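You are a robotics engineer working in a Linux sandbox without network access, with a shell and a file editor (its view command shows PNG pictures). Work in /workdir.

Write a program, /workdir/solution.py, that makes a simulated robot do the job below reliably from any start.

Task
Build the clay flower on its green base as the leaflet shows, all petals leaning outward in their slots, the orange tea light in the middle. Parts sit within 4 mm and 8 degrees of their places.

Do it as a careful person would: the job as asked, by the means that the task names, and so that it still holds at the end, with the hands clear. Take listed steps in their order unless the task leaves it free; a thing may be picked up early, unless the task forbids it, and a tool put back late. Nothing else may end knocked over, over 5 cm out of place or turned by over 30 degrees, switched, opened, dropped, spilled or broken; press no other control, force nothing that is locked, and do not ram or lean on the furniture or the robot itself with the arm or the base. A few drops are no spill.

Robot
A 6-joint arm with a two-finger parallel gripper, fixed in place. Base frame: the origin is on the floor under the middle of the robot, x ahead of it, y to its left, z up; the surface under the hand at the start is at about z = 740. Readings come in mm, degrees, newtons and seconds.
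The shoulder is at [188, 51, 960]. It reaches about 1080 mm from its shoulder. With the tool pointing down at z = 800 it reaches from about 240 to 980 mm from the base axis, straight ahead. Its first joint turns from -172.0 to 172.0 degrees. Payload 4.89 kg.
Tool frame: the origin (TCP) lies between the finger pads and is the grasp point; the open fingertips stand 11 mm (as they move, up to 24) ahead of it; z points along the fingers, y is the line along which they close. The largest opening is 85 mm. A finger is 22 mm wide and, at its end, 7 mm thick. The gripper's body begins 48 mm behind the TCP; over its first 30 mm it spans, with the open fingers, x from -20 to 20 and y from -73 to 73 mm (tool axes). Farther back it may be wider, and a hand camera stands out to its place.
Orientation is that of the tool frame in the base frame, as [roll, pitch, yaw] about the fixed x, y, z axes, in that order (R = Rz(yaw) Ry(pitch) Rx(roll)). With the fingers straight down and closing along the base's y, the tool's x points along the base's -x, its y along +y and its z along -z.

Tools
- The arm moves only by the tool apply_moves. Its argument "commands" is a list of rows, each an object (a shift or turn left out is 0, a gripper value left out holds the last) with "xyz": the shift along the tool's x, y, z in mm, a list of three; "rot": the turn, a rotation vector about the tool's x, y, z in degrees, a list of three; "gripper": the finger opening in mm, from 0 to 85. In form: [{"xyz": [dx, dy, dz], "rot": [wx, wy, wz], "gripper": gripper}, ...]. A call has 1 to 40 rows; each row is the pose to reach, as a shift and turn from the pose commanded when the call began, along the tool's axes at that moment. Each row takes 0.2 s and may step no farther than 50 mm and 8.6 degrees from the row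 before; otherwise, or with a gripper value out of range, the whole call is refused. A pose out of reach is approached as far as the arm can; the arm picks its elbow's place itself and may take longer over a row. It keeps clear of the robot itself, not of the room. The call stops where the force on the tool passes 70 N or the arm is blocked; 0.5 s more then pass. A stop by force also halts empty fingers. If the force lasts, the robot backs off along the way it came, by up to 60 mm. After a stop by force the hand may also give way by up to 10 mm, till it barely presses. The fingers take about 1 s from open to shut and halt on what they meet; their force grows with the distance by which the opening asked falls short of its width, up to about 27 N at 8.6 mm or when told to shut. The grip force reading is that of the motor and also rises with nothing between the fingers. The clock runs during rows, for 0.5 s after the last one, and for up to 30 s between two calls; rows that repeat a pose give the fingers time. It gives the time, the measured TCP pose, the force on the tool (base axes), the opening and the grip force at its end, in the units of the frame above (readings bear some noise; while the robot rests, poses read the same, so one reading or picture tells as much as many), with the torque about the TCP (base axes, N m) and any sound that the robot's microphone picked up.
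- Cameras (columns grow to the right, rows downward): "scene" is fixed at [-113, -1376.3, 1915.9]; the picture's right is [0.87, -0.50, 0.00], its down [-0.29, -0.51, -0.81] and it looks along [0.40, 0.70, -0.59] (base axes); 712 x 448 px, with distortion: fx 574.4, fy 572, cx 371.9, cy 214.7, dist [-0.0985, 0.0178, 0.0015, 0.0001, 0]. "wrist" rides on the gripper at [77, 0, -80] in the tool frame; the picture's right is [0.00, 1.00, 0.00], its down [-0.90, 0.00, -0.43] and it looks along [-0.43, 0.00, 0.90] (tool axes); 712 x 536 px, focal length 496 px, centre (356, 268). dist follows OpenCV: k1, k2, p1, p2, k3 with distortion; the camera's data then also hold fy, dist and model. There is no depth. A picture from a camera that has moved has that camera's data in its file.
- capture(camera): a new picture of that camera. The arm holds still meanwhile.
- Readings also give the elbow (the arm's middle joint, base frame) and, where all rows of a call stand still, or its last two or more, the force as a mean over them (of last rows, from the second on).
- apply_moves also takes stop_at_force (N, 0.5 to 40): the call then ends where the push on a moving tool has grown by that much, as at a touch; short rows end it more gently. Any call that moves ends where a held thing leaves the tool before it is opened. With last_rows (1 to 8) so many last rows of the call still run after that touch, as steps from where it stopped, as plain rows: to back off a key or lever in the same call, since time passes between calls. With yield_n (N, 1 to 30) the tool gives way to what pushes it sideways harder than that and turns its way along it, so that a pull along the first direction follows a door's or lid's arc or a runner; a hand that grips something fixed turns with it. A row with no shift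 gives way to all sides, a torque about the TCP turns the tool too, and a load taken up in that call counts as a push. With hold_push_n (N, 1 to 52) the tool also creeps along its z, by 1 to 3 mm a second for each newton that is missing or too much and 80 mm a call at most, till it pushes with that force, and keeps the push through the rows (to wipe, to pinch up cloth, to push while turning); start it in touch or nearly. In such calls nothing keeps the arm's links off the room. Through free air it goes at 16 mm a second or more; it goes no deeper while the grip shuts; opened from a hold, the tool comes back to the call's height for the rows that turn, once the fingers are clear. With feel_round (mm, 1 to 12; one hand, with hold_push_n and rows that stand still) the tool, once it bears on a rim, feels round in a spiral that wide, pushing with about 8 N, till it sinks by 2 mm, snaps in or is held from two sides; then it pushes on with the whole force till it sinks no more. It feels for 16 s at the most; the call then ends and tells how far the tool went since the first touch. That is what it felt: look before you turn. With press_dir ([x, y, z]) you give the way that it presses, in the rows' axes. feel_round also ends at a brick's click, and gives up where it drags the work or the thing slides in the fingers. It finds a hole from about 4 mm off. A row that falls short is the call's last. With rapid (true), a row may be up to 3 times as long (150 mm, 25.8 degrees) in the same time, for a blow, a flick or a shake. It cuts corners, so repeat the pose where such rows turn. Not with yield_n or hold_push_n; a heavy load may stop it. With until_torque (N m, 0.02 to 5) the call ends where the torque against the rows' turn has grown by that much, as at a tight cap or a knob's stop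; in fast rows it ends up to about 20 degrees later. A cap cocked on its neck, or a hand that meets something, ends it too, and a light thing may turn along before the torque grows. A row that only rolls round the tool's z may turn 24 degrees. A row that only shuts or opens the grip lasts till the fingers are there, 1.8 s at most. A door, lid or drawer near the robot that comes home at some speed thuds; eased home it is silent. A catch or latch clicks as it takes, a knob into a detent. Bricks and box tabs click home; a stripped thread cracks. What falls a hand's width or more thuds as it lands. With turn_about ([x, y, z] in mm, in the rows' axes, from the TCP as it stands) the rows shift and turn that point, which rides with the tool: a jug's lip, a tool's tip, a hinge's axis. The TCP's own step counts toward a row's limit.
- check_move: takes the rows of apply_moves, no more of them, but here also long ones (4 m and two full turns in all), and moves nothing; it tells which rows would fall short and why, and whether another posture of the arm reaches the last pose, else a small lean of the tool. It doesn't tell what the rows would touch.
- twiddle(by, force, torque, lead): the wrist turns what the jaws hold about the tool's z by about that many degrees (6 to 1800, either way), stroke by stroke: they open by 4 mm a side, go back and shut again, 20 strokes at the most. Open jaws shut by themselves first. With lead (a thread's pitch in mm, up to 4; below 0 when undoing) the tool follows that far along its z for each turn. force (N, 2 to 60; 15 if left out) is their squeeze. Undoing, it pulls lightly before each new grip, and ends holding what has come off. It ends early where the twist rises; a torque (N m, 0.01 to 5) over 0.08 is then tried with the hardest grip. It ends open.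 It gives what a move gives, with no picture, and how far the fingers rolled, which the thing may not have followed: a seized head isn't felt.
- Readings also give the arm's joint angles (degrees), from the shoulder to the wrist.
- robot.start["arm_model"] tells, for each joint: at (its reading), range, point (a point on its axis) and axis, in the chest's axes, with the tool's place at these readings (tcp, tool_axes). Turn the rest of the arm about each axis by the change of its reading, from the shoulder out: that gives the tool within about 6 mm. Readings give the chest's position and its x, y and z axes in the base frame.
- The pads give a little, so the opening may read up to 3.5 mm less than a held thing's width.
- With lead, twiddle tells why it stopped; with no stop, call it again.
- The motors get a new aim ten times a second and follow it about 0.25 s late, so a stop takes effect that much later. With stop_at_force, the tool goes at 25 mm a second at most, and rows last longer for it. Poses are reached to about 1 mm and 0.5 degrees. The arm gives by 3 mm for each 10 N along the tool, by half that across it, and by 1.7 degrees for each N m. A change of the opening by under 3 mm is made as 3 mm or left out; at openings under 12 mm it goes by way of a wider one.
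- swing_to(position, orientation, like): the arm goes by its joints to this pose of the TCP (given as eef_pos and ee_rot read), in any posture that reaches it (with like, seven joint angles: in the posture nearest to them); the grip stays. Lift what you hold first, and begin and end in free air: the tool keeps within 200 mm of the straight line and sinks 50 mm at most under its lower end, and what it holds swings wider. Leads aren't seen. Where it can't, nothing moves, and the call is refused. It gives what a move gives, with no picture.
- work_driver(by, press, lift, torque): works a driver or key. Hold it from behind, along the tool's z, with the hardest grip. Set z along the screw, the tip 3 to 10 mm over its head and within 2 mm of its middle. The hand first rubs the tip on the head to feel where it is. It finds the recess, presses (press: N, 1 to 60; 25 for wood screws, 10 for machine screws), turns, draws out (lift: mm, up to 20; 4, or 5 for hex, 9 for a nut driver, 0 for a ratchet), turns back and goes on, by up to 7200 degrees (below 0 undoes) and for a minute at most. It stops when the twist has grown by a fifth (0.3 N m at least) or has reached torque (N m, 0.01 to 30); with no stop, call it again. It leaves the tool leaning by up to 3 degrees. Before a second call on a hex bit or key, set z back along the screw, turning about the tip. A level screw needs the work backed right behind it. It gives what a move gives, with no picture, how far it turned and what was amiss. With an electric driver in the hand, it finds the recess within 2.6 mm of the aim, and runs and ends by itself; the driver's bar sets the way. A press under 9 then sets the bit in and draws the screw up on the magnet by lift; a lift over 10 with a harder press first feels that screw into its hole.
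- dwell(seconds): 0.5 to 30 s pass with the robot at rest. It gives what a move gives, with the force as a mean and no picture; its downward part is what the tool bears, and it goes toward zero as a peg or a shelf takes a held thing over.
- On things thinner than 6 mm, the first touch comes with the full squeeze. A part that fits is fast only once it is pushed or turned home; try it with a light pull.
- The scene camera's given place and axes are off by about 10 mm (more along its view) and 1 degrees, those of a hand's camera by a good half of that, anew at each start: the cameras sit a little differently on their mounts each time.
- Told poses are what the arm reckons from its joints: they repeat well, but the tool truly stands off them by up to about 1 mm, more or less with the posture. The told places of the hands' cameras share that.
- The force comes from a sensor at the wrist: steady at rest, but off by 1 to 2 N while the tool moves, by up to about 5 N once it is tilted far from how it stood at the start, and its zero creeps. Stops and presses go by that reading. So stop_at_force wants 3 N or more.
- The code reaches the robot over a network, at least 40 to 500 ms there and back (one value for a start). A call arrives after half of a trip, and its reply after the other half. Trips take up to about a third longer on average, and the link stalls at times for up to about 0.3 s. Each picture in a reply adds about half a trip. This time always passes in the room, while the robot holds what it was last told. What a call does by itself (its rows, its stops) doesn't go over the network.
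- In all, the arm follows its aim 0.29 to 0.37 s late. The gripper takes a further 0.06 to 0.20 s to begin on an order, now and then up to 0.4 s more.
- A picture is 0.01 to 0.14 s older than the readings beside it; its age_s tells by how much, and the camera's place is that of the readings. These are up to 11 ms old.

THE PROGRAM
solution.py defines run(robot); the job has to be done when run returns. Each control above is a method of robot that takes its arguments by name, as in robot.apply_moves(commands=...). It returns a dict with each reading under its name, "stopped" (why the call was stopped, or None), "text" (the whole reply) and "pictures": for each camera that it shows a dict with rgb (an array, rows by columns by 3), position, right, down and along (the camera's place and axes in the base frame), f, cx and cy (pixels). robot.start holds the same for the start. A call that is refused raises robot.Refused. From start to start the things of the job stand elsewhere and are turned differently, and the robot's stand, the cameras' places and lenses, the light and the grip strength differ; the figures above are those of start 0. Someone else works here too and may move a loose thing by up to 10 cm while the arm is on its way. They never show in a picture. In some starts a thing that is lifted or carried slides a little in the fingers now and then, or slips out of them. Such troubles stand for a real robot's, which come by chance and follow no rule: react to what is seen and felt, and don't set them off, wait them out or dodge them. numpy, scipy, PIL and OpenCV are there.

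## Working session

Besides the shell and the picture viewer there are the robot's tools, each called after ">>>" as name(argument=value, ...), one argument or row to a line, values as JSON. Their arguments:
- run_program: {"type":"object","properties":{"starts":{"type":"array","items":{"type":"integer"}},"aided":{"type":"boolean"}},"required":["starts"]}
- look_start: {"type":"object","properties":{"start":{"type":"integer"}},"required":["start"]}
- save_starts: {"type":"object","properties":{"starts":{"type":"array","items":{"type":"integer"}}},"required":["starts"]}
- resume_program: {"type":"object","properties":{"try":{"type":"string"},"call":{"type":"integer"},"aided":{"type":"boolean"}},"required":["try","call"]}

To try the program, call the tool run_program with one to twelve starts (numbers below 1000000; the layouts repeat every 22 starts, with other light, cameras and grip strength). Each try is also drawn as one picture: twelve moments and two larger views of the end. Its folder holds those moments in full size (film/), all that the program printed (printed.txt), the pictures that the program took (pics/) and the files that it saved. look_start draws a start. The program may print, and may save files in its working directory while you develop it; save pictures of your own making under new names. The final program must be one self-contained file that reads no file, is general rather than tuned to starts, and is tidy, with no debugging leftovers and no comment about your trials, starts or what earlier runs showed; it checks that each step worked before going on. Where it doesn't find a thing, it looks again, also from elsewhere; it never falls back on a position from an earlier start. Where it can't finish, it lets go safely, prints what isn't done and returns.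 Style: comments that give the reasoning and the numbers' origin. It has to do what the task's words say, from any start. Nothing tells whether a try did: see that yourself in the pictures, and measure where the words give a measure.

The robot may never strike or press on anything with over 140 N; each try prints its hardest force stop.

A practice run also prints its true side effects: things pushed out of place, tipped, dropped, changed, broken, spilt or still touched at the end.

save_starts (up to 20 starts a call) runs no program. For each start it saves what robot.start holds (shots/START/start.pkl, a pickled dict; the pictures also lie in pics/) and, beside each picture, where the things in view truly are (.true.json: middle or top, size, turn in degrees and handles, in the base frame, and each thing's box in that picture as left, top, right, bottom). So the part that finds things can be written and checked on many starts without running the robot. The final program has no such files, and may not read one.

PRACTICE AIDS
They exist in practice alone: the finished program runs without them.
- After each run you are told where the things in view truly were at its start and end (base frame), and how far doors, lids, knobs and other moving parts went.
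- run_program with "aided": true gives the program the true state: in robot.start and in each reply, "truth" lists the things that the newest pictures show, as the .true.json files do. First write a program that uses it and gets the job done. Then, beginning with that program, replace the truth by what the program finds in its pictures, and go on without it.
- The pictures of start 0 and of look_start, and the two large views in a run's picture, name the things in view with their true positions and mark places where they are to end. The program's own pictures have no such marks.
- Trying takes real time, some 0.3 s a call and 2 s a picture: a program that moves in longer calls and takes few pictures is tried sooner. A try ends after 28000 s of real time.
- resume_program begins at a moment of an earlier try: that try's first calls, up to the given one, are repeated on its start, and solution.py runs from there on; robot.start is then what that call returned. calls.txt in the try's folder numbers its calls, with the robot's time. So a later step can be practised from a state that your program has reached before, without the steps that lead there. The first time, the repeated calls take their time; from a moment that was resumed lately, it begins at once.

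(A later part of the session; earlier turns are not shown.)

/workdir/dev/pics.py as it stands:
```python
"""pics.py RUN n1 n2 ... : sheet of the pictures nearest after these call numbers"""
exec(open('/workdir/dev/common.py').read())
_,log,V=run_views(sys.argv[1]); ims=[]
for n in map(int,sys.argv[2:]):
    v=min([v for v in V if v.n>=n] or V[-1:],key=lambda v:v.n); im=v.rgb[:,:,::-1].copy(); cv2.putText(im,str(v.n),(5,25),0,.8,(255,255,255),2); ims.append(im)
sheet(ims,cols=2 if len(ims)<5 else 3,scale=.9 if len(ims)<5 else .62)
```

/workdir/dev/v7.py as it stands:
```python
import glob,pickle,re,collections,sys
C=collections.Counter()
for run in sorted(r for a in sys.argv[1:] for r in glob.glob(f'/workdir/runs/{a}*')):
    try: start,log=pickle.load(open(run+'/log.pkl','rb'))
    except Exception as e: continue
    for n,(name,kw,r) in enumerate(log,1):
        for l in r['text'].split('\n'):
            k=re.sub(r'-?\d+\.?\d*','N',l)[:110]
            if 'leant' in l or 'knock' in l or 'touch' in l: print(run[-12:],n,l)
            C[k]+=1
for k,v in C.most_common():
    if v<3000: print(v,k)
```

```bash
cd /workdir; grep -n -B6 -A12 "ALERT stuck" runs/027_start53/dbg.txt | cut -c1-160; grep -n -B5 -A12 "score 0.38" runs/027_start55/dbg.txt | cut -c1-160; python3 dev/pics.py 027_start55 192 199; cp tmp/a.png tmp/b.png;  python3 dev/pics.py 027_start53 292 295
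```

```text
87-#284 t575 build_in 7
88-   base [0.19 0.22 0.02] 0.84
89-   ring [ 0.75 -0.86 -0.78] 0.82
90-   parts ca 0.83/1.0/0 te 0.91/0.8/0 sm 0.89/0.3/0 sm 0.83/0.7/0 sm 0.91/0.3/0 sm 0.87/0.1/0
91-#290 t584 inspect 
92-#296 t596 choose ('small petal', [797.0, 649.0, 744.0], 'tilt', '73', 'score 0.70')
93:   ALERT stuck there is no way to grip a small petal
94-#303 t614 choose ('small petal', [797.0, 649.0, 744.0], 'tilt', '72', 'score 0.81')
95-   before [-0.42  0.02  0.07] 0.91
96-#311 t641 take True toll 1.0 cost 11.76 lean 55 cam 0.8 width 41.5/41.2 open 51
97-#317 t659 set_down ([449.0, 500.0, 744.0], {'tolerance': 12})
98-#325 t670 choose ('small petal', [451.0, 499.0, 744.0], 'tilt', '72', 'score 0.86')
99-   before [0.46 0.09 0.28] 0.91
100-#331 t685 take True toll 0.0 cost 1.35 lean 60 cam 0.9 width 36.1/35.7 open 56
101-   held fit: d [ 0.63 -0.42  0.34] rot [ 1.18 -0.91  0.1 ] edge 0.77>0.92 score 0.92 w 35.7
102-   there 0.67 [-0.03  0.39  0.  ] 
103-   insert (0, 0) [ 0.82 -0.28  0.66] [-1.18  0.38  0.7 ]
104-#341 t712 build_in 8
105-   base [0.12 0.22 0.09] 0.83
55-   parts ca 0.84/1.1/0 te 0.88/1.1/0 sm 0.90/0.7/0 sm 0.91/0.9/0
56-#183 t357 inspect 
57-#189 t369 choose ('small petal', [888.0, -76.0, 744.0], 'tilt', '72', 'score 0.75')
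58-   before [0.49 0.05 0.16] 0.93
59-#195 t385 take True toll 0.0 cost 1.16 lean 55 cam 0.8 width 36.1/35.6 open 56
60:   held fit: d [-10.52  -1.82   4.4 ] rot [  5.54 -18.62   6.97] edge 0.27>0.42 score 0.38 w 35.6
61-#199 t392 build_in HOLDING
62-#205 t409 set_down ([888.0, -76.0, 775.0], {'tolerance': inf})
63-   base [ 0.25 -0.26 -0.04] 0.88
64-   ring [ 0.07 -0.14  0.21] 0.82
65-   parts ca 0.85/0.8/0 te 0.88/0.9/0 sm 0.91/0.6/0 sm 0.88/0.8/0
66-#212 t421 inspect 
67-#224 t440 choose ('small petal', [881.0, -67.0, 744.0], 'tilt', '72', 'score 0.87')
68-   before [-0.1   0.04  0.13] 0.89
69-#230 t455 take True toll 0.0 cost 0.82 lean 40 cam 0.6 width 36.1/36.0 open 56
70-   held fit: d [-0.43 -0.5  -0.31] rot [1.3  1.52 0.66] edge 0.80>0.79 score 0.79 w 36.0
71-   there 0.68 [-0.04 -0.11  0.  ] 
72-   insert (0, 0) [ 0.08 -0.25  0.92] [-0.03  0.1   1.6 ]
```

View /workdir/tmp/b.png

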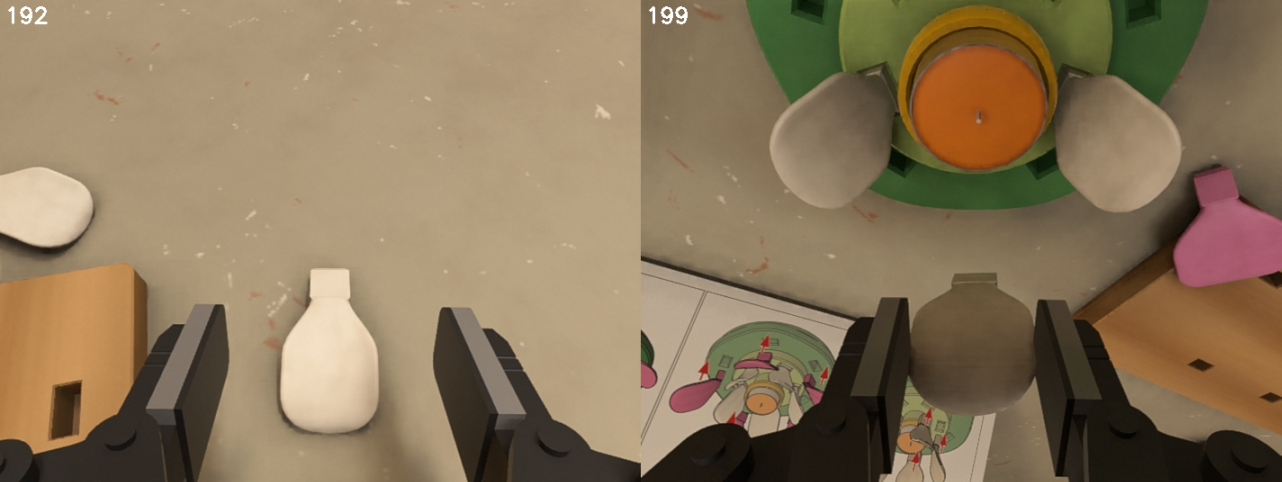

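View /workdir/tmp/a.png

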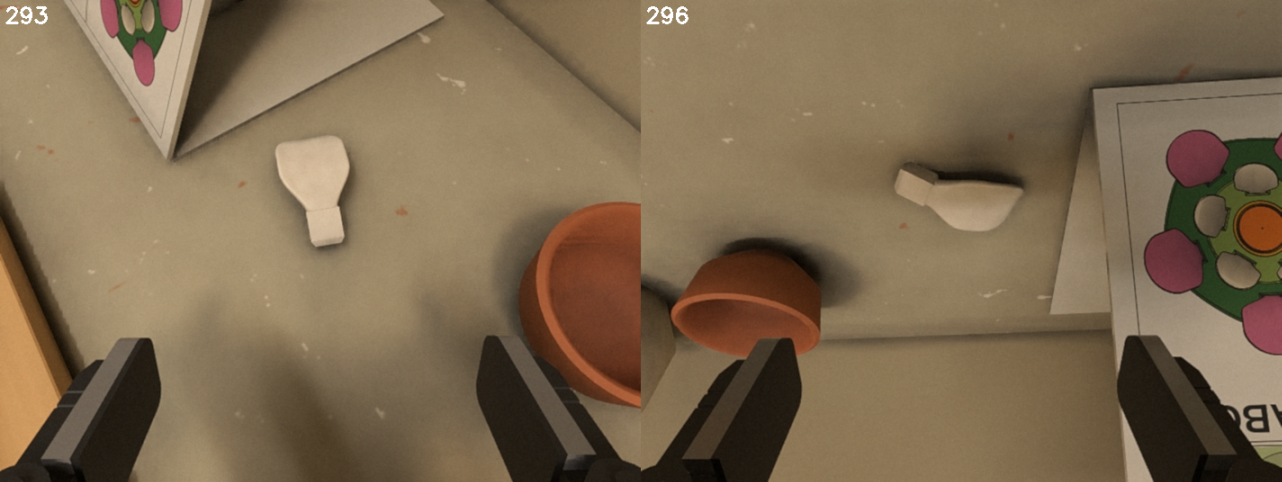

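```bash
cd /workdir; sed -n 140,430p src/d_sight.py
```

```text
                BASE: deep_green,
                RING: ~deep_green & (red < -0.08) & (blue < -0.06),
                SEAT: (red > 0.06) & (red < 0.2 - 0.12 * blue) & (blue < -0.4),
                LIGHT: (red > 0.35) & (blue < -0.36),
                SMALL: pale & (bluer + 0.2 * brighter > 0.07),
                LARGE: (red > 0.2) & (blue > 0.1),
                BOARD: (red > 0.11) & (red < 0.42) & (blue < -0.1) & (blue > -0.7),
                LEAFLET: solid(pale & (cv2.blur(blue, (5, 5)) > 0.055) & (brighter > -0.7)),
                "table": (strength < 0.12) & (abs(brighter + 0.05) < 0.25)})
        return self.masks[kind]

    @staticmethod
    def surround(plane, chosen):
        """A smooth mean of the chosen pixels round each pixel."""
        weight = chosen[::8, ::8] + np.float32(1e-6)
        mean = (cv2.GaussianBlur(plane[::8, ::8] * weight, (0, 0), 7)
                / cv2.GaussianBlur(weight, (0, 0), 7))
        return cv2.resize(mean, plane.shape[::-1])

    def without(self, things):
        """The same view, blind to what these things cover."""
        view = copy.copy(self)
        view.masks, view.clear = self.masks, self.clear.copy()
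        for thing in things:
            view.clear &= ~grown(self.cover(thing.shape.pieces, thing.frame), 5)
        return view

    def sees(self, points):
        return sample(self.clear.view(np.uint8), self.project(points)) > 0.5

    def edges(self, pixels, normals, reach, kind=None):
        """How far out along the normals the nearest clear edges lie, and how clear they are.

        With a kind, an edge is where its colour ends; without, any change of colour is one.
        """
        steps = np.arange(-reach - 2, reach + 2.1, 0.5)
        beside = np.array([-1.2, 0, 1.2])[:, None, None, None] * (normals[:, None, ::-1] * (1, -1))
        spots = pixels[:, None] + normals[:, None] * steps[:, None] + beside
        if kind:
            profile = sample(self.mask(kind).view(np.uint8), spots).mean(0)
            change = profile[:, :-8] + profile[:, 2:-6] - profile[:, 6:-2] - profile[:, 8:]
            change /= 2
        else:
            profile = np.array([sample(plane, spots).mean(0) for plane in self.channels])
            change = np.linalg.norm(profile[..., 3:-5] - profile[..., 5:-3], axis=0)
            change /= 0.12 * profile.mean(axis=(0, 2))[:, None] + 4  # 1 is a plain edge
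        steps = steps[4:-4]
        peak = (change[:, 1:-1] >= change[:, :-2]) & (change[:, 1:-1] >= change[:, 2:])
        worth = peak * np.sqrt(np.maximum(change[:, 1:-1], 0)) * (1.5 - abs(steps[1:-1]) / reach)
        rows, best = np.arange(len(pixels)), worth.argmax(1) + 1
        before, top, after = (change[rows, best + k] for k in (-1, 0, 1))
        bend = np.minimum(before - 2 * top + after, -1e-6)
        return (steps[best] + np.clip((before - after) / bend / 4, -0.25, 0.25),
                np.clip(top, 0, 1) * peak[rows, best - 1])


# ---------------------------------------------------------------- fitting shapes to pictures

# How far a fit may stray from its first guess: shifts along and turns about x, y and z.
ON_TABLE = np.array([30, 30, 0.02, 0.02, 0.02, 20])
ANYHOW = np.array([30, 30, 4, 15, 15, 20])
SHIFTED = np.array([2, 2, 0.02, 0.02, 0.02, 0.02])
SEATED = np.array([1, 1, 1, 2, 1, 1])  # the play of a part in its place
IN_HAND = np.array([3, 0.3, 3, 1, 5, 5])  # between the pads, a part can slide, swing and roll
LEVEL = np.cos(np.radians(15))  # a thing tipped by less may well lie plainly on the table
# The reach of each round's search for edges in pixels, and whether it goes by the colour mask.
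WIDELY = [(45, True), (25, True), (12, True)]
ROUGH = [(12, True), (8, True), (5, True), (3, True)]
FINE = [(2.5, False), (2, False), (2, False)]
EDGES = [(9, False), (6, False), (4, False)] + FINE


def visible_edges(shape, frame, view, with_marks):
    points, normals = view.outline(shape, frame)
    if with_marks and shape.marks:
        marks, ways = place(frame, shape.marks[0]), shape.marks[1] @ frame[:3, :3].T
        along = view.project(marks + np.cross(ways, frame[:3, 2])) - view.project(marks)
        points = np.vstack([points, marks])
        normals = np.vstack([normals, unit(along @ [[0, -1], [1, 0]] + 1e-9)])
    seen = view.sees(points)
    return points[seen], normals[seen]


def refine(shape, frame, views, slack, rounds, pivot=None, calibrate=False):
    """Moves a thing till its edges lie on those in the views (Gauss-Newton, robust weights).

    slack is given in the frame pivot, or else in upright axes through the thing's middle. With
    calibrate, the error of the camera's mount is fitted too.
    """
    pivot = shift(*place(frame, shape.middle)) if pivot is None else pivot
    first, moved, axes = invert(pivot) @ frame, np.zeros(12), pivot[:3, :3]
    eye = views[0].eye
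    mount = eye.error
    # The mount is said to be off by some 5 mm (more along the view) and half a degree.
    slack = np.r_[slack, (5, 5, 15, 0.7, 0.7, 0.7) if calibrate else np.full(6, 1e-6)]
    for reach, by_colour in rounds:
        slopes, gaps, weights = [np.zeros((0, 12))], [[]], [[]]
        for view in views:
            points, normals = visible_edges(shape, frame, view, not by_colour)
            if len(points) == 0:
                continue
            gap, clarity = view.edges(view.project(points), normals, reach,
                                      shape if by_colour else None)
            local = place(invert(view.frame), points)
            pull = np.c_[normals, -(normals * local[:, :2]).sum(1) / local[:, 2]]
            pull *= view.focal / local[:, 2:]
            push = pull @ view.frame[:3, :3].T
            lever = np.cross(points - place(pivot, moved[:3]), push)
            slopes.append(np.c_[push @ axes, np.radians(lever @ axes),
                                -pull, -np.radians(np.cross(local, pull))])
            gaps.append(gap)
            weights.append(clarity)
        slopes, gaps, weights = np.vstack(slopes), np.concatenate(gaps), np.concatenate(weights)
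        step = np.zeros(12)
        for width in reach, reach / 2, reach / 3, reach / 3:
            # Neighbouring edge points err alike, so each counts for a fifth.
            weight = weights / (1 + ((gaps - slopes @ step) / width) ** 2) ** 2 / 5
            step = np.linalg.solve((slopes.T * weight) @ slopes + np.diag(slack ** -2.0),
                                   (slopes.T * weight) @ gaps - moved / slack ** 2)
        moved += step
        frame = pivot @ from_step(moved[:6]) @ first
        if calibrate:
            eye.error = mount @ from_step(moved[6:])
            for view in views:
                view.aim()
    return frame


def flatness(shape, frame):
    """The cosine of the angle by which a thing is tipped from the way it lies on a bare table."""
    return frame[2, :3] @ shape.rest[2, :3]


def match(shape, frame, views, by_colour=True):
    """How well a pose agrees with the views, from 0 to 1.

    It is the share of the outline that lies on edges. By colour, the thing's colour must also
    fill the outline and not run on beyond it.
    """
    hits, filled = [], []
    for view in views:
        points, normals = visible_edges(shape, frame, view, not by_colour)
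        if len(points) > 10:
            # The told place of the camera errs by about 1 mm, differently in each posture.
            pixels, play = view.project(points), min(1.5 * view.scale(points[0]), 4)
            gap, clarity = view.edges(pixels, normals, round(play) + 1)
            pull = normals.T * clarity
            pixels += np.linalg.solve(pull @ normals + np.eye(2), pull @ gap)
            gap, clarity = view.edges(pixels, normals, 3)
            hit = np.minimum(2 * clarity, 1) / (1 + (gap / 1.5) ** 2)
            if by_colour:
                hit *= 1 - sample(view.mask(shape).view(np.uint8), pixels + 3 * normals)
                filled.append(view.mask(shape)[view.cover(shape.pieces, frame) & view.clear])
            hits.append(hit)
    if not hits:
        return 0.0
    # Steep faces of white clay are lit by the table and take its colour, so they may lack their
    # own. Only close views from two sides can do without it; in others, glints would pass too.
    close = len(hits) > 1 and all(view.scale(frame[:3, 3]) > 1.6 for view in views)
    weight = max(flatness(shape, frame) ** 2, 0.2) if shape is SMALL and close else 1
    fill_share = np.concatenate(filled).mean() if filled else 1
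    return np.concatenate(hits).mean() * fill_share ** (weight / 2)


@functools.cache
def probes(shape):
    """For each attitude and turn: the pose, and points just within and just outside the thing."""
    above = Pinhole(shift(z=TABLE + 1e4) @ DOWN, 1e6 / shape.size, (100, 100), (200, 200))
    poses, within, outside = [], [], []
    for attitude in shape.attitudes:
        frame = shape.on_table(attitude)
        points, normals = above.outline(shape, frame, spacing=1)
        chosen = np.linspace(0, len(points) - 1, 36).astype(int)
        ways = np.c_[normals[chosen], np.zeros(36)] @ DOWN[:3, :3] * shape.size / 25
        core = place(frame, shape.skin[np.linspace(0, len(shape.skin) - 1, 12).astype(int)])
        period = shape.period if attitude is shape.attitudes[0] else 360
        for angle in range(0, max(period, 1), 4 if shape.size > 200 else 12):
            poses.append(turn("z", angle) @ frame)
            within.append(place(turn("z", angle), np.vstack([points[chosen] - ways, core])))
            outside.append(place(turn("z", angle), points[chosen] + 1.3 * ways))
    return np.array(poses), np.array(within), np.array(outside)


def guesses(shape, views, spot, level):
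    """Scored poses near a spot at which the thing's colour fills its outline and ends there.

    Each view votes on a grid of places, +1 where it shows the colour and -1 where it doesn't.
    """
    poses, within, outside = probes(shape)
    cell = shape.size / 32
    counts = 69, 69, int((max(within[..., 2].max(), outside[..., 2].max()) - TABLE) / cell) + 2
    corner = np.array([spot[0] - 34 * cell, spot[1] - 34 * cell, TABLE + level])
    grid = np.moveaxis(np.indices(counts), 0, -1) * cell + corner
    votes = sum(sample(np.int8(view.clear) * (2 * np.int8(view.mask(shape)) - 1),
                       view.project(grid)) for view in views).ravel() / len(views)
    strides = np.array([counts[1] * counts[2], counts[2], 1])
    shifts = block(range(-12, 13, 2), range(-12, 13, 2), (0,))
    offsets = ((shifts + (34, 34, 0)) @ strides).astype(int)
    scores = 0
    for points, sign in (within, 0.5), (outside, -0.5):
        cells = np.round((points - TABLE * UP) / cell).astype(int) @ strides
        scores += sign * np.array([votes[row + offsets[:, None]].mean(1) for row in cells])
    return [(row.max(), shift(*spot[:2], level) @ shift(*shifts[row.argmax()] * cell) @ frame)
            for row, frame in zip(scores, poses)]


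def turned_to_slots(shape, frame, views):
    """Turns a round thing till its slots lie on the sharpest changes of brightness."""
    slopes = [np.hypot(*np.gradient(view.channels[1])) * view.clear for view in views]
    return max((frame @ turn("z", angle) for angle in np.arange(-36, 36, 1.0)),
               key=lambda turned: sum(
                   np.sqrt(sample(slope, view.project(place(turned, shape.marks[0])))).sum()
                   for slope, view in zip(slopes, views)))


def fit_slotted(shape, frame, views):
    """Fits a round thing closely; gives the match and the pose.

    One edge of a slot's chamfer is easily taken for the other, so it is tried at several turns.
    """
    frame = refine(shape, frame, views, ON_TABLE, EDGES)
    fits = [refine(shape, frame @ turn("z", angle), views, ON_TABLE, FINE)
            for angle in (0, -1.5, 1.5, -3, 3)]
    return max(((match(shape, fit, views, False), fit) for fit in fits), key=lambda fit: fit[0])


def settle(shape, frame, views):
    """Fits a loose thing from a guess; gives the match and the pose.

    Most things lie plainly on the table, so any other pose has to match clearly better.
    """
    fits = []
    if len(shape.attitudes) > 1:
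        tipped = [refine(shape, frame, views, ANYHOW, ROUGH + FINE)]
        if shape is SMALL and abs(flatness(shape, tipped[0])) < 0.85:  # its colour may mislead
            tipped += [refine(shape, start, views, ANYHOW, EDGES) for start in (frame, tipped[0])]
        for fit in tipped:
            afloat = abs(place(fit, shape.corners)[:, 2].min() - TABLE) > 4
            fits.append((match(shape, fit, views) - 0.04 - 0.05 * afloat, fit))
        frame = tipped[0]
    if flatness(shape, frame) > LEVEL:
        level = turn("z", bearing(frame[:3, 0])) @ shape.rest
        frame = shape.on_table(level, place(frame, shape.middle))
        frame = refine(shape, frame, views, ON_TABLE, ROUGH)
        if shape.marks:
            frame = turned_to_slots(shape, frame, views)
        frame = refine(shape, frame, views, ON_TABLE, FINE)
        fits.append((match(shape, frame, views), frame))
    return max(fits, key=lambda fit: fit[0])


def locate(shape, views, spot):
    """Fits a thing of unknown pose near a spot; gives the match and the pose."""
    scored = guesses(shape, views, spot, 0)
    plain = [guess for guess in scored if np.allclose(guess[1][2, :3], shape.rest[2, :3])]
    tried = [max(plain, key=lambda guess: guess[0])[1]]
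    if len(shape.attitudes) > 1:
        scored += guesses(shape, views, spot, 20)  # on top of a board or of the base
        scored.sort(key=lambda guess: -guess[0])
        for score, frame in scored[:150]:
            unlike = [apart(frame, other)[1] if shape.period
                      else angle_between(frame[:3, 2], other[:3, 2]) for other in tried]
            if len(tried) < 6 and score > 0.3 and min(unlike) > 25:
                tried.append(frame)
    return max((settle(shape, frame, views) for frame in tried), key=lambda fit: fit[0])


def fit_in_hand(shape, held, view):
    """The match and the pose in the tool frame of a part that may have slid in the fingers."""
    # The pads touch the part along two lines; pivot lies between them, with z along them.
    along = unit(held[:3, :3] @ shape.grain * (1, 0, 1))
    pinch = shape.pinches[0]
    pivot = view.tool @ pose(np.c_[np.cross((0, 1, 0), along), (0, 1, 0), along],
                             place(held, (pinch.one + pinch.other) / 2))
    # It goes by edges alone: held up, a part is in its own shade, or before others of its colour.
    shape, fits = Shape(shape.name, shape.body, marks=shape.marks), []
    slides = itertools.product((0, -5, 5), (0, -5, 5), (0, -10, 10, -20, 20), (0, -8, 8))
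    for x, z, swing, roll in sorted(slides, key=lambda slide: np.linalg.norm(slide[:3])):
        slid = pivot @ shift(x, 0, z) @ turn("y", swing) @ turn("z", roll)
        frame = refine(shape, slid @ invert(pivot) @ view.tool @ held, [view], IN_HAND, EDGES,
                       pose(pivot[:3, :3], slid[:3, 3]))
        score = match(shape, frame, [view], False) - 0.002 * np.linalg.norm([x, z, swing, roll / 2])
        fits.append((score, invert(view.tool) @ frame))
        if len(fits) == 3 and max(fit[0] for fit in fits) > 0.8:
            break
    return max(fits, key=lambda fit: fit[0])
```

>>> run_program(
  starts=[75,73,86,67,68,70,72,74],
  aided=true,
)

```text
start 75: the program ran to its end; ended at 1056 s after 494 calls; force stops 0; side effects: none; picture: runs/030_start75/film.png
truly, at the start (base frame, mm): clay flower base middle [389.0, 649.0, 756.0], turned -58.0 degrees; clay petal ring middle [155.0, 693.0, 755.0], turned -50.0 degrees; clay candle seat middle [713.0, 328.0, 751.0], turned 105.0 degrees; orange tea light middle [553.0, 374.0, 747.0], turned -132.0 degrees; large clay petal middle [320.0, 985.0, 743.0], turned 148.0 degrees; large clay petal middle [101.0, 898.0, 743.0], turned -29.0 degrees; large clay petal middle [34.0, 735.0, 743.0], turned 73.0 degrees; large clay petal middle [438.0, 838.0, 743.0], turned 19.0 degrees; large clay petal middle [261.0, 519.0, 743.0], turned -137.0 degrees; small clay petal middle [547.0, 665.0, 744.0], turned 115.0 degrees; small clay petal middle [513.0, 487.0, 744.0], turned -108.0 degrees; small clay petal middle [668.0, 640.0, 744.0], turned -123.0 degrees; small clay petal middle [533.0, 731.0, 744.0], turned -150.0 degrees; small clay petal middle [796.0, 650.0,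 744.0], turned 21.0 degrees; small petal drying board middle [644.0, 506.0, 750.0], turned -45.0 degrees
truly, at the end (base frame, mm): clay flower base middle [389.0, 649.0, 756.0], turned -58.0 degrees; clay petal ring middle [388.0, 648.0, 776.0], turned -58.0 degrees; clay candle seat middle [388.0, 648.0, 793.0], turned 150.0 degrees; orange tea light middle [388.0, 648.0, 805.0], turned -117.0 degrees; large clay petal middle [450.0, 597.0, 772.0], turned -130.0 degrees; large clay petal middle [308.0, 654.0, 772.0], turned 86.0 degrees; large clay petal middle [369.0, 726.0, 772.0], turned 14.0 degrees; large clay petal middle [358.0, 574.0, 772.0], turned 158.0 degrees; large clay petal middle [456.0, 691.0, 772.0], turned -58.0 degrees; small clay petal middle [399.0, 605.0, 791.0], turned -166.0 degrees; small clay petal middle [433.0, 645.0, 791.0], turned -94.0 degrees; small clay petal middle [354.0, 678.0, 791.0], turned 50.0 degrees; small clay petal middle [405.0, 690.0, 791.0], turned -22.0 degrees; small clay petal middle [350.0, 625.0, 791.0], turned 122.0 degrees; small petal drying board middle [644.0, 506.0, 750.0], turned -45.0 degrees; large petal drying board middle [262.0, 888.0, 750.0], turned -45.0 degrees

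start 73: the program ran to its end; ended at 1239 s after 595 calls; force stops 0; side effects: none; picture: runs/030_start73/film.png
truly, at the start (base frame, mm): clay flower base middle [477.0, 545.0, 756.0], turned -57.0 degrees; clay petal ring middle [343.0, 436.0, 755.0], turned 23.0 degrees; clay candle seat middle [594.0, 262.0, 751.0], turned 69.0 degrees; orange tea light middle [280.0, 548.0, 747.0], turned 140.0 degrees; large clay petal middle [391.0, 920.0, 743.0], turned 106.0 degrees; large clay petal middle [559.0, 650.0, 743.0], turned 99.0 degrees; large clay petal middle [266.0, 747.0, 754.0], turned -13.0 degrees; large clay petal middle [423.0, 782.0, 754.0], turned 130.0 degrees; large clay petal middle [118.0, 652.0, 743.0], turned 175.0 degrees; small clay petal middle [673.0, 574.0, 751.0], turned -127.0 degrees; small clay petal middle [659.0, 359.0, 744.0], turned 34.0 degrees; small clay petal middle [604.0, 420.0, 744.0], turned -147.0 degrees; small clay petal middle [941.0, 436.0, 744.0], turned -84.0 degrees; small clay petal middle [894.0, 313.0, 744.0], turned -110.0 degrees; large petal drying board middle [343.0, 767.0, 750.0], turned -39.0 degrees; small petal drying board middle [715.0, 436.0, 750.0], turned -45.0 degrees
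truly, at the end (base frame, mm): clay flower base middle [477.0, 545.0, 756.0], turned -57.0 degrees; clay petal ring middle [476.0, 545.0, 776.0], turned 14.0 degrees; clay candle seat middle [476.0, 545.0, 793.0], turned 107.0 degrees; orange tea light middle [476.0, 544.0, 805.0], turned 119.0 degrees; large clay petal middle [455.0, 622.0, 772.0], turned 15.0 degrees; large clay petal middle [543.0, 588.0, 772.0], turned -57.0 degrees; large clay petal middle [396.0, 549.0, 772.0], turned 87.0 degrees; large clay petal middle [447.0, 469.0, 772.0], turned 159.0 degrees; large clay petal middle [538.0, 494.0, 772.0], turned -129.0 degrees; small clay petal middle [438.0, 521.0, 791.0], turned 122.0 degrees; small clay petal middle [442.0, 574.0, 791.0], turned 50.0 degrees; small clay petal middle [521.0, 542.0, 791.0], turned -94.0 degrees; small clay petal middle [487.0, 501.0, 791.0], turned -166.0 degrees; small clay petal middle [493.0, 587.0, 791.0], turned -22.0 degrees; small petal drying board middle [715.0, 436.0, 750.0], turned -45.0 degrees; large petal drying board middle [343.0, 767.0, 750.0], turned -39.0 degrees

start 86: the program ran to its end; ended at 999 s after 504 calls; force stops 0; side effects: none; picture: runs/030_start86/film.png
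truly, at the start (base frame, mm): clay flower base middle [665.0, 149.0, 756.0], turned -92.0 degrees; clay petal ring middle [431.0, 273.0, 755.0], turned 91.0 degrees; clay candle seat middle [801.0, -86.0, 751.0], turned -178.0 degrees; orange tea light middle [546.0, -33.0, 747.0], turned 53.0 degrees; large clay petal middle [569.0, 350.0, 743.0], turned -54.0 degrees; large clay petal middle [849.0, 560.0, 743.0], turned -71.0 degrees; large clay petal middle [508.0, 68.0, 743.0], turned -99.0 degrees; large clay petal middle [795.0, 640.0, 743.0], turned 78.0 degrees; large clay petal middle [473.0, 502.0, 743.0], turned 46.0 degrees; small clay petal middle [437.0, -26.0, 744.0], turned 31.0 degrees; small clay petal middle [626.0, -212.0, 754.0], turned -53.0 degrees; small clay petal middle [816.0, 4.0, 744.0], turned -2.0 degrees; small clay petal middle [906.0, -118.0, 744.0], turned 59.0 degrees; small clay petal middle [802.0, 197.0, 744.0], turned -179.0 degrees; small petal drying board middle [691.0, -114.0, 750.0], turned -81.0 degrees; pinch pot middle [985.0, -230.0, 763.0], turned -90.0 degrees
truly, at the end (base frame, mm): clay flower base middle [665.0, 149.0, 756.0], turned -92.0 degrees; clay petal ring middle [664.0, 149.0, 776.0], turned 51.0 degrees; clay candle seat middle [663.0, 149.0, 793.0], turned -154.0 degrees; orange tea light middle [663.0, 148.0, 805.0], turned 65.0 degrees; large clay petal middle [686.0, 72.0, 772.0], turned -164.0 degrees; large clay petal middle [597.0, 103.0, 772.0], turned 124.0 degrees; large clay petal middle [744.0, 146.0, 772.0], turned -92.0 degrees; large clay petal middle [691.0, 224.0, 772.0], turned -20.0 degrees; large clay petal middle [600.0, 198.0, 772.0], turned 52.0 degrees; small clay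 petal middle [652.0, 192.0, 791.0], turned 15.0 degrees; small clay petal middle [619.0, 151.0, 791.0], turned 87.0 degrees; small clay petal middle [647.0, 107.0, 791.0], turned 159.0 degrees; small clay petal middle [699.0, 120.0, 791.0], turned -129.0 degrees; small clay petal middle [701.0, 173.0, 791.0], turned -57.0 degrees; small petal drying board middle [691.0, -114.0, 750.0], turned -81.0 degrees; flower leaflet middle [966.0, 142.0, 873.0], turned -86.0 degrees

start 67: the program ran to its end; ended at 1048 s after 500 calls; force stops 0; side effects: none; picture: runs/030_start67/film.png
truly, at the start (base frame, mm): clay flower base middle [422.0, 567.0, 756.0], turned 129.0 degrees; clay petal ring middle [62.0, 632.0, 755.0], turned 178.0 degrees; clay candle seat middle [504.0, 402.0, 751.0], turned -72.0 degrees; orange tea light middle [526.0, 258.0, 747.0], turned -55.0 degrees; large clay petal middle [209.0, 559.0, 743.0], turned 8.0 degrees; large clay petal middle [254.0, 984.0, 743.0], turned -59.0 degrees; large clay petal middle [341.0, 366.0, 743.0], turned 144.0 degrees; large clay petal middle [406.0, 876.0, 743.0], turned -140.0 degrees; large clay petal middle [109.0, 800.0, 743.0], turned -162.0 degrees; small clay petal middle [854.0, 493.0, 744.0], turned -1.0 degrees; small clay petal middle [663.0, 188.0, 744.0], turned -48.0 degrees; small clay petal middle [764.0, 442.0, 753.0], turned 170.0 degrees; small clay petal middle [519.0, 705.0, 744.0], turned -44.0 degrees; small clay petal middle [605.0, 569.0, 744.0], turned 135.0 degrees
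truly, at the end (base frame, mm): clay flower base middle [422.0, 567.0, 756.0], turned 129.0 degrees; clay petal ring middle [422.0, 568.0, 776.0], turned 129.0 degrees; clay candle seat middle [422.0, 568.0, 793.0], turned -56.0 degrees; orange tea light middle [422.0, 568.0, 805.0], turned -39.0 degrees; large clay petal middle [444.0, 646.0, 772.0], turned -15.0 degrees; large clay petal middle [452.0, 493.0, 772.0], turned -159.0 degrees; large clay petal middle [355.0, 612.0, 772.0], turned 57.0 degrees; large clay petal middle [361.0, 517.0, 772.0], turned 129.0 degrees; large clay petal middle [503.0, 573.0, 772.0], turned -87.0 degrees; small clay petal middle [460.0, 544.0, 791.0], turned -123.0 degrees; small clay petal middle [378.0, 566.0, 791.0], turned 93.0 degrees; small clay petal middle [406.0, 610.0, 791.0], turned 21.0 degrees; small clay petal middle [458.0, 596.0, 791.0], turned -51.0 degrees; small clay petal middle [411.0, 524.0, 791.0], turned 165.0 degrees; large petal drying board middle [298.0, 782.0, 750.0], turned -45.0 degrees; flower leaflet middle [676.0, 746.0, 873.0], turned -50.0 degrees

start 68: the program ran to its end; ended at 1091 s after 492 calls; force stops 0; side effects: none; picture: runs/030_start68/film.png
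truly, at the start (base frame, mm): clay flower base middle [495.0, 551.0, 756.0], turned 133.0 degrees; clay petal ring middle [453.0, 381.0, 755.0], turned 43.0 degrees; clay candle seat middle [956.0, 393.0, 751.0], turned 102.0 degrees; orange tea light middle [532.0, 311.0, 747.0], turned -120.0 degrees; large clay petal middle [383.0, 886.0, 754.0], turned 118.0 degrees; large clay petal middle [226.0, 435.0, 743.0], turned 180.0 degrees; large clay petal middle [216.0, 647.0, 743.0], turned -17.0 degrees; large clay petal middle [435.0, 831.0, 753.0], turned 92.0 degrees; large clay petal middle [322.0, 623.0, 743.0], turned 85.0 degrees; small clay petal middle [771.0, 215.0, 744.0], turned -55.0 degrees; small clay petal middle [516.0, 219.0, 744.0], turned 44.0 degrees; small clay petal middle [677.0, 567.0, 744.0], turned 43.0 degrees; small clay petal middle [552.0, 710.0, 744.0], turned 49.0 degrees; small clay petal middle [878.0, 546.0, 744.0], turned -89.0 degrees; letter block middle [979.0, 11.0, 756.0], turned -54.0 degrees
truly, at the end (base frame, mm): clay flower base middle [496.0, 551.0, 756.0], turned 133.0 degrees; clay petal ring middle [497.0, 552.0, 776.0], turned 61.0 degrees; clay candle seat middle [497.0, 551.0, 793.0], turned 122.0 degrees; orange tea light middle [497.0, 551.0, 805.0], turned -71.0 degrees; large clay petal middle [531.0, 479.0, 772.0], turned -155.0 degrees; large clay petal middle [438.0, 497.0, 772.0], turned 133.0 degrees; large clay petal middle [511.0, 631.0, 772.0], turned -11.0 degrees; large clay petal middle [426.0, 591.0, 772.0], turned 61.0 degrees; large clay petal middle [576.0, 562.0, 772.0], turned -83.0 degrees; small clay petal middle [452.0, 546.0, 791.0], turned 97.0 degrees; small clay petal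 middle [478.0, 593.0, 791.0], turned 25.0 degrees; small clay petal middle [530.0, 582.0, 791.0], turned -47.0 degrees; small clay petal middle [488.0, 507.0, 791.0], turned 169.0 degrees; small clay petal middle [536.0, 530.0, 791.0], turned -119.0 degrees; large petal drying board middle [351.0, 825.0, 750.0], turned -53.0 degrees; flower leaflet middle [688.0, 815.0, 873.0], turned -44.0 degrees

start 70: the program ran to its end; ended at 1217 s after 500 calls; force stops 0; side effects: none; picture: runs/030_start70/film.png
truly, at the start (base frame, mm): clay flower base middle [358.0, 613.0, 756.0], turned -45.0 degrees; clay petal ring middle [155.0, 537.0, 755.0], turned 154.0 degrees; clay candle seat middle [450.0, 261.0, 751.0], turned 64.0 degrees; orange tea light middle [324.0, 477.0, 747.0], turned -36.0 degrees; large clay petal middle [24.0, 633.0, 743.0], turned -124.0 degrees; large clay petal middle [190.0, 714.0, 743.0], turned 48.0 degrees; large clay petal middle [552.0, 671.0, 743.0], turned -132.0 degrees; large clay petal middle [3.0, 764.0, 743.0], turned 79.0 degrees; large clay petal middle [224.0, 820.0, 753.0], turned -21.0 degrees; small clay petal middle [537.0, 297.0, 744.0], turned 164.0 degrees; small clay petal middle [469.0, 429.0, 744.0], turned -145.0 degrees; small clay petal middle [803.0, 359.0, 744.0], turned -167.0 degrees; small clay petal middle [628.0, 588.0, 753.0], turned 143.0 degrees; small clay petal middle [433.0, 761.0, 744.0], turned 102.0 degrees; large petal drying board middle [243.0, 898.0, 750.0], turned -49.0 degrees
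truly, at the end (base frame, mm): clay flower base middle [358.0, 613.0, 756.0], turned -45.0 degrees; clay petal ring middle [357.0, 613.0, 776.0], turned 100.0 degrees; clay candle seat middle [357.0, 613.0, 793.0], turned 92.0 degrees; orange tea light middle [357.0, 613.0, 805.0], turned -37.0 degrees; large clay petal middle [429.0, 576.0, 772.0], turned -117.0 degrees; large clay petal middle [320.0, 684.0, 772.0], turned 27.0 degrees; large clay petal middle [413.0, 670.0, 772.0], turned -45.0 degrees; large clay petal middle [278.0, 599.0, 772.0], turned 99.0 degrees; large clay petal middle [346.0, 533.0, 772.0], turned 172.0 degrees; small clay petal middle [378.0, 573.0, 791.0], turned -152.0 degrees; small clay petal middle [401.0, 621.0, 791.0], turned -80.0 degrees; small clay petal middle [326.0, 580.0, 791.0], turned 136.0 degrees; small clay petal middle [317.0, 632.0, 791.0], turned 64.0 degrees; small clay petal middle [363.0, 658.0, 791.0], turned -8.0 degrees; small petal drying board middle [609.0, 471.0, 750.0], turned -45.0 degrees; flower leaflet middle [606.0, 838.0, 873.0], turned -43.0 degrees

start 72: the program ran to its end; ended at 1204 s after 585 calls; force stops 0; side effects: none; picture: runs/030_start72/film.png
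truly, at the start (base frame, mm): clay flower base middle [414.0, 507.0, 756.0], turned -139.0 degrees; clay petal ring middle [224.0, 433.0, 755.0], turned -179.0 degrees; clay candle seat middle [531.0, 346.0, 751.0], turned 19.0 degrees; orange tea light middle [379.0, 342.0, 747.0], turned -105.0 degrees; large clay petal middle [175.0, 731.0, 743.0], turned 142.0 degrees; large clay petal middle [242.0, 979.0, 743.0], turned -123.0 degrees; large clay petal middle [37.0, 801.0, 743.0], turned -8.0 degrees; large clay petal middle [519.0, 656.0, 743.0], turned 171.0 degrees; large clay petal middle [170.0, 554.0, 743.0], turned -136.0 degrees; small clay petal middle [492.0, 260.0, 744.0], turned -128.0 degrees; small clay petal middle [519.0, 560.0, 744.0], turned 102.0 degrees; small clay petal middle [651.0, 601.0, 744.0], turned -49.0 degrees; small clay petal middle [753.0, 485.0, 744.0], turned 174.0 degrees; small clay petal middle [778.0, 193.0, 744.0], turned -164.0 degrees; large petal drying board middle [298.0, 782.0, 750.0], turned -45.0 degrees
truly, at the end (base frame, mm): clay flower base middle [414.0, 507.0, 756.0], turned -139.0 degrees; clay petal ring middle [413.0, 508.0, 776.0], turned 148.0 degrees; clay candle seat middle [413.0, 507.0, 793.0], turned 25.0 degrees; orange tea light middle [413.0, 508.0, 805.0], turned -96.0 degrees; large clay petal middle [406.0, 588.0, 772.0], turned 5.0 degrees; large clay petal middle [371.0, 439.0, 772.0], turned 149.0 degrees; large clay petal middle [335.0, 526.0, 772.0], turned 77.0 degrees; large clay petal middle [466.0, 447.0, 772.0], turned -139.0 degrees; large clay petal middle [487.0, 539.0, 772.0], turned -67.0 degrees; small clay petal middle [437.0, 546.0, 791.0], turned -32.0 degrees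; small clay petal middle [457.0, 497.0, 791.0], turned -104.0 degrees; small clay petal middle [372.0, 490.0, 791.0], turned 112.0 degrees; small clay petal middle [417.0, 463.0, 791.0], turned -176.0 degrees; small clay petal middle [384.0, 542.0, 791.0], turned 40.0 degrees; small petal drying board middle [680.0, 400.0, 750.0], turned -45.0 degrees; large petal drying board middle [298.0, 782.0, 750.0], turned -45.0 degrees

start 74: the program ran to its end; ended at 1074 s after 536 calls; force stops 0; side effects: none; picture: runs/030_start74/film.png
truly, at the start (base frame, mm): clay flower base middle [364.0, 607.0, 756.0], turned 99.0 degrees; clay petal ring middle [454.0, 357.0, 755.0], turned 177.0 degrees; clay candle seat middle [673.0, -80.0, 751.0], turned 121.0 degrees; orange tea light middle [872.0, 123.0, 747.0], turned 86.0 degrees; large clay petal middle [544.0, 522.0, 743.0], turned 84.0 degrees; large clay petal middle [623.0, 429.0, 743.0], turned 118.0 degrees; large clay petal middle [546.0, 747.0, 743.0], turned -76.0 degrees; large clay petal middle [566.0, 895.0, 743.0], turned 8.0 degrees; large clay petal middle [758.0, 651.0, 753.0], turned 18.0 degrees; small clay petal middle [533.0, 12.0, 744.0], turned 133.0 degrees; small clay petal middle [592.0, 371.0, 744.0], turned 7.0 degrees; small clay petal middle [787.0, 498.0, 744.0], turned -82.0 degrees; small clay petal middle [741.0, 343.0, 744.0], turned 167.0 degrees; small clay petal middle [699.0, 371.0, 744.0], turned -56.0 degrees
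truly, at the end (base frame, mm): clay flower base middle [364.0, 607.0, 756.0], turned 99.0 degrees; clay petal ring middle [366.0, 607.0, 776.0], turned 170.0 degrees; clay candle seat middle [365.0, 607.0, 793.0], turned -176.0 degrees; orange tea light middle [365.0, 606.0, 805.0], turned 109.0 degrees; large clay petal middle [422.0, 664.0, 772.0], turned -45.0 degrees; large clay petal middle [354.0, 528.0, 772.0], turned 171.0 degrees; large clay petal middle [329.0, 679.0, 772.0], turned 27.0 degrees; large clay petal middle [286.0, 594.0, 772.0], turned 99.0 degrees; large clay petal middle [437.0, 571.0, 772.0], turned -117.0 degrees; small clay petal middle [386.0, 567.0, 791.0], turned -154.0 degrees; small clay petal middle [410.0, 614.0, 791.0], turned -82.0 degrees; small clay petal middle [334.0, 576.0, 791.0], turned 134.0 degrees; small clay petal middle [373.0, 652.0, 791.0], turned -10.0 degrees; small clay petal middle [326.0, 629.0, 791.0], turned 62.0 degrees; large petal drying board middle [684.0, 684.0, 750.0], turned -91.0 degrees
```

```bash
cd /workdir; python3 dev/rep.py 030 2>&1 | cut -c1-170; python3 dev/v7.py 030 | cut -c1-200
```

```text
== 030_start67 #52 t92 survey ([1, 1, 1, 1, 5, 5, 2, 1], 'calib', [0.1, 4.4, 0.8, -0.5, 0.

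  moves 5 blind 1 printed: 
  moved []
== 030_start68 #53 t106 survey ([1, 1, 1, 1, 5, 5, 2, 1], 'calib', [-4.6, 0.5, 7.3, 0.3, -
  #111 tea light before [-0.05  0.18  0.  ] 0.18
  #114 t237 take False toll 0.0 cost 0.31 lean 0 cam 0.0 width 38.0/58.4 open 58
  #237 small petal    #239 F [-3.3, -1.3, -0.4] None | out of reach, approached as far as the arm can: row 16 (row 16: the arm would meet the robot's body; short by 4.0 
  #311 t677 search ('small petal', array([550.36, 400.1 , 744.2 ]))
  moves 2 blind 1 printed: 
  moved [(113, 'orange tea light', [595.0, 277.0, 747.0], (72, 0)), (114, 'orange tea light', [604.0, 272.0, 747.0], (10, 113))]
== 030_start70 #52 t115 survey ([1, 1, 1, 1, 4, 5, 2, 1], 'calib', [3.7, 1.7, -0.7, -0.1, 
  #58 ring    #64 F [0.4, -0.3, 0.0] stopped in row 6: the held thing left the tool; the commanded pose is now the measured one | 
  #58 ring    dropped [154.4 536.7 829.4]
  #70 t155 search ('ring', array([154.4, 536.7, 740. ]))
  #76 ring before [-0.37  0.15  0.  ] 0.20
  #78 t173 take False toll 0.0 cost 0.25 lean 0 cam 0.0 width 35.4/56.1 open 55
  #296 t706 search ('small petal', array([469.96, 429.04, 743.61]))
  #402 large petal insert (0, 0) [1.07 0.65 8.68] [3.26 0.43 1.4 ]
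  #402 large petal insert (0, 0) [0.78 0.88 7.27] [ 2.14  0.42 -1.  ]
  #431 large petal held fit: d [ 0.57  0.97 -2.14] rot [-4.87  0.04 -1.4 ] edge 0.55>0.87 score 0.86 w 51.7
  moves 2 blind 0 printed: 
  moved [(77, 'clay petal ring', [174.0, 594.0, 755.0], (60, 0))]
== 030_start72 #47 t70 survey ([1, 1, 1, 1, 4, 5, 2, 1], 'calib', [5.2, -4.4, -6.4, -0.5, 
  #261 small petal    #266 F [0.3, 0.3, 0.2] stopped in row 5: the held thing left the tool; the commanded pose is now the measured one | 
  #261 small petal    dropped [632.6 585.6 809.4]
  #273 t549 search ('small petal', array([632.6, 585.6, 740. ]))
  #442 large petal held fit: d [-0.27  1.8  -1.52] rot [-7.57 -1.25 -2.63] edge 0.52>0.89 score 0.88 w 51.3
  #477 t985 take False toll 1.0 cost 2.75 lean 36 cam -0.6 width 55.8/76.0 open 76
  #503 large petal    #510 F [0.8, 0.8, -0.1] stopped in row 5: the held thing left the tool; the commanded pose is now the measured one | heard: thud
  #503 large petal    dropped [275.1 623.6 939.7]
  #516 t1069 search ('large petal', array([275.1, 623.6, 740. ]))
  #543 large petal    #549 F [-0.4, -0.3, -0.4] stopped in row 7: the held thing left the tool; the commanded pose is now the measured one | 
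  #543 large petal    dropped [287.9 620.5 815.2]
  #556 t1142 search ('large petal', array([287.9, 620.5, 740. ]))
  moves 6 blind 0 printed: 
  moved []
== 030_start73 #46 t66 survey ([1, 1, 1, 1, 4, 5, 2, 1], 'calib', [-0.1, 2.7, 1.3, 0.1, 0.
  #269 small petal    dropped [551.1 403.  770. ]
  #287 t566 search ('small petal', array([551.1, 403. , 740. ]))
  #357 t710 search ('small petal', array([549.74, 396.11, 744.07]))
  #388 t775 choose ('small petal', [673.0, 574.0, 751.0], 'tilt', '77', 'score 0.64')
  #558 large petal    #563 F [0.4, 0.1, 2.3] stopped in row 4: the held thing left the tool; the commanded pose is now the measured one | 
  #565 t1176 take False toll 1.0 cost 4.31 lean 12 cam -0.2 width 55.8/76.0 open 76
  moves 5 blind 0 printed: 
  moved []
== 030_start74 #63 t110 survey ([1, 1, 1, 1, 4, 5, 2, 1], 'calib', [5.1, -0.6, 0.3, 0.8, -
  #301 t587 search ('small petal', array([524.44, 424.83, 743.9 ]))
  moves 6 blind 1 printed: 
  moved []
== 030_start75 #45 t68 survey ([1, 1, 1, 1, 5, 5, 2, 1], 'calib', [0.4, -2.4, 0.1, -0.2, 0

  moves 5 blind 0 printed: 
  moved []
== 030_start86 #57 t105 survey ([1, 1, 1, 1, 4, 5, 2, 1], 'calib', [0.1, 4.3, 1.4, 0.3, -0
  #209 small petal held fit: d [-0.4   0.72  0.05] rot [-2.56 -1.16 -3.77] edge 0.74>0.80 score 0.79 w 35.5
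  #209 small petal insert (0, 0) [-0.03 -0.19 10.25] [-1.18  0.24 -0.4 ]
  #209 small petal insert (0, 2) [ 0.64  1.82 -0.25] [-0.06 -0.19  0.1 ]
  #305 t599 search ('small petal', array([800.15,  49.59, 746.81]))
  #320 t639 search ('small petal', array([ 626.28, -211.65,  753.72]))
  #326 small petal before [ 0.12 -0.6  -0.72] 0.59
  #326 small petal insert (0, 0) [0.02 0.18 2.94] [-0.2  -1.91  1.6 ]
  #326 small petal insert (0, 0) [ 0.03 -0.02  2.94] [ 0.16 -1.09  0.7 ]
  moves 3 blind 1 printed: 
  moved []
977 taken
286 mean force: [N, N, N]
119 stopped in row N: the force on the tool changed by as much as was asked; the commanded pose now lies on the ro
5 stopped in row N: the held thing left the tool; the commanded pose is now the measured one
1 out of reach, approached as far as the arm can: row N (row N: the arm would meet the robot's body; short by N 
1 heard: thud
```

```bash
cd /workdir; grep -A60 "^#46[0-9].*inspect" runs/030_start72/dbg.txt | grep -v "base \|parts\|before" | cut -c1-150 | head -40; grep -B3 -A8 "dropped" runs/030_start73/dbg.txt | cut -c1-150; grep -B3 -A12 "#563" runs/030_start73/dbg.txt | cut -c1-150; python3 dev/pics.py 030_start72 470 474 500 506 541 546
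```

```text
#464 t958 inspect 
#470 t969 choose ('large petal', [242.0, 979.0, 744.0], 'tilt', '52', 'score 0.84')
#477 t985 take False toll 1.0 cost 2.75 lean 36 cam -0.6 width 55.8/76.0 open 76
#482 t993 choose ('large petal', [240.0, 983.0, 743.0], 'tilt', '52', 'score 0.83')
#489 t1015 take True toll 1.0 cost 2.45 lean 31 cam 0.5 width 55.8/55.5 open 76
#495 t1031 set_down ([275.0, 600.0, 743.0], {'tolerance': 12})
#503 t1042 choose ('large petal', [274.0, 601.0, 743.0], 'tilt', '52', 'score 0.86')
#509 t1057 take True toll 0.0 cost 0.62 lean 40 cam 0.6 width 51.7/52.1 open 72
   #510 F [0.8, 0.8, -0.1] stopped in row 5: the held thing left the tool; the commanded pose is now the measured one | heard: thud
   dropped [275.1 623.6 939.7]
#516 t1069 search ('large petal', array([275.1, 623.6, 740. ]))
#522 t1078 choose ('large petal', [285.0, 645.0, 743.0], 'tilt', '52', 'score 0.76')
#529 t1093 take True toll 0.0 cost 0.25 lean 0 cam 0.0 width 51.7/51.7 open 72
#535 t1105 set_down ([275.0, 600.0, 744.0], {'tolerance': 12})
#543 t1117 choose ('large petal', [276.0, 600.0, 743.0], 'tilt', '52', 'score 0.86')
   #549 F [-0.4, -0.3, -0.4] stopped in row 7: the held thing left the tool; the commanded pose is now the measured one | 
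   dropped [287.9 620.5 815.2]
#556 t1142 search ('large petal', array([287.9, 620.5, 740. ]))
#563 t1153 choose ('large petal', [277.0, 601.0, 743.0], 'tilt', '52', 'score 0.83')
#569 t1167 take True toll 0.0 cost 1.62 lean 40 cam 0.6 width 51.7/52.1 open 72
   held fit: d [-0.58 -0.25  0.38] rot [ 0.4  -0.43 -0.17] edge 0.85>0.90 score 0.90 w 52.1
   there 0.70 [-0.13 -0.25  0.  ] 
   insert (0, 0) [0.05 0.19 0.02] [0.03 0.14 0.8 ]
#578 t1191 build_in 13
#585 t1204 inspect 
#269 t533 choose ('small petal', [603.0, 421.0, 744.0], 'tilt', '72', 'score 0.74')
   before [0.05 0.02 0.05] 0.87
#275 t546 take True toll 1.2 cost 6.68 lean 25 cam 0.4 width 63.4/64.2 open 83
   dropped [551.1 403.  770. ]
#287 t566 search ('small petal', array([551.1, 403. , 740. ]))
#294 t579 choose ('small petal', [550.0, 396.0, 744.0], 'tilt', '72', 'score 0.88')
   before [0.19 0.09 0.29] 0.94
#300 t595 take True toll 0.0 cost 1.23 lean 60 cam 0.9 width 36.1/35.7 open 56
   held fit: d [ 0.55  0.07 -0.41] rot [-0.16 -0.99  0.18] edge 0.81>0.86 score 0.86 w 35.7
   there 0.67 [-0.36  0.09  0.  ] 
   insert (0, 0) [-0.04  0.91  0.63] [ 0.63 -0.46  0.7 ]
#309 t616 build_in 7
#552 t1148 inspect 
#558 t1159 choose ('large petal', [422.0, 782.0, 755.0], 'tilt', '37', 'score 0.85')
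   before [-0.13 -0.13 -0.12] 0.86
   #563 F [0.4, 0.1, 2.3] stopped in row 4: the held thing left the tool; the commanded pose is now the measured one | 
#565 t1176 take False toll 1.0 cost 4.31 lean 12 cam -0.2 width 55.8/76.0 open 76
#572 t1186 choose ('large petal', [420.0, 788.0, 754.0], 'tilt', '35', 'score 0.83')
   before [ 0.02 -0.13 -0.09] 0.90
#578 t1200 take True toll 0.0 cost 1.79 lean 30 cam 0.5 width 51.7/51.7 open 72
   held fit: d [-0.33  0.27  0.99] rot [-0.62 -0.7  -0.61] edge 0.71>0.91 score 0.91 w 51.7
   there 0.77 [ 0.26  0.2  -0.  ] 
   insert (0, 0) [-0.26  0.38 -0.32] [-0.01  0.32  1.3 ]
#588 t1227 build_in 13
   base [ 0.02 -0.28  0.  ] 0.82
   parts ca 0.81/1.1/0 te 0.86/0.6/0 sm 0.89/1.1/0 sm 0.81/0.6/0 sm 0.87/1.4/0 sm 0.87/0.5/0 sm 0.87/0.7/1 la 0.89/0.3/0 la 0.90/0.4/0 la 0.86/0.7/0 l
#595 t1239 inspect 
```

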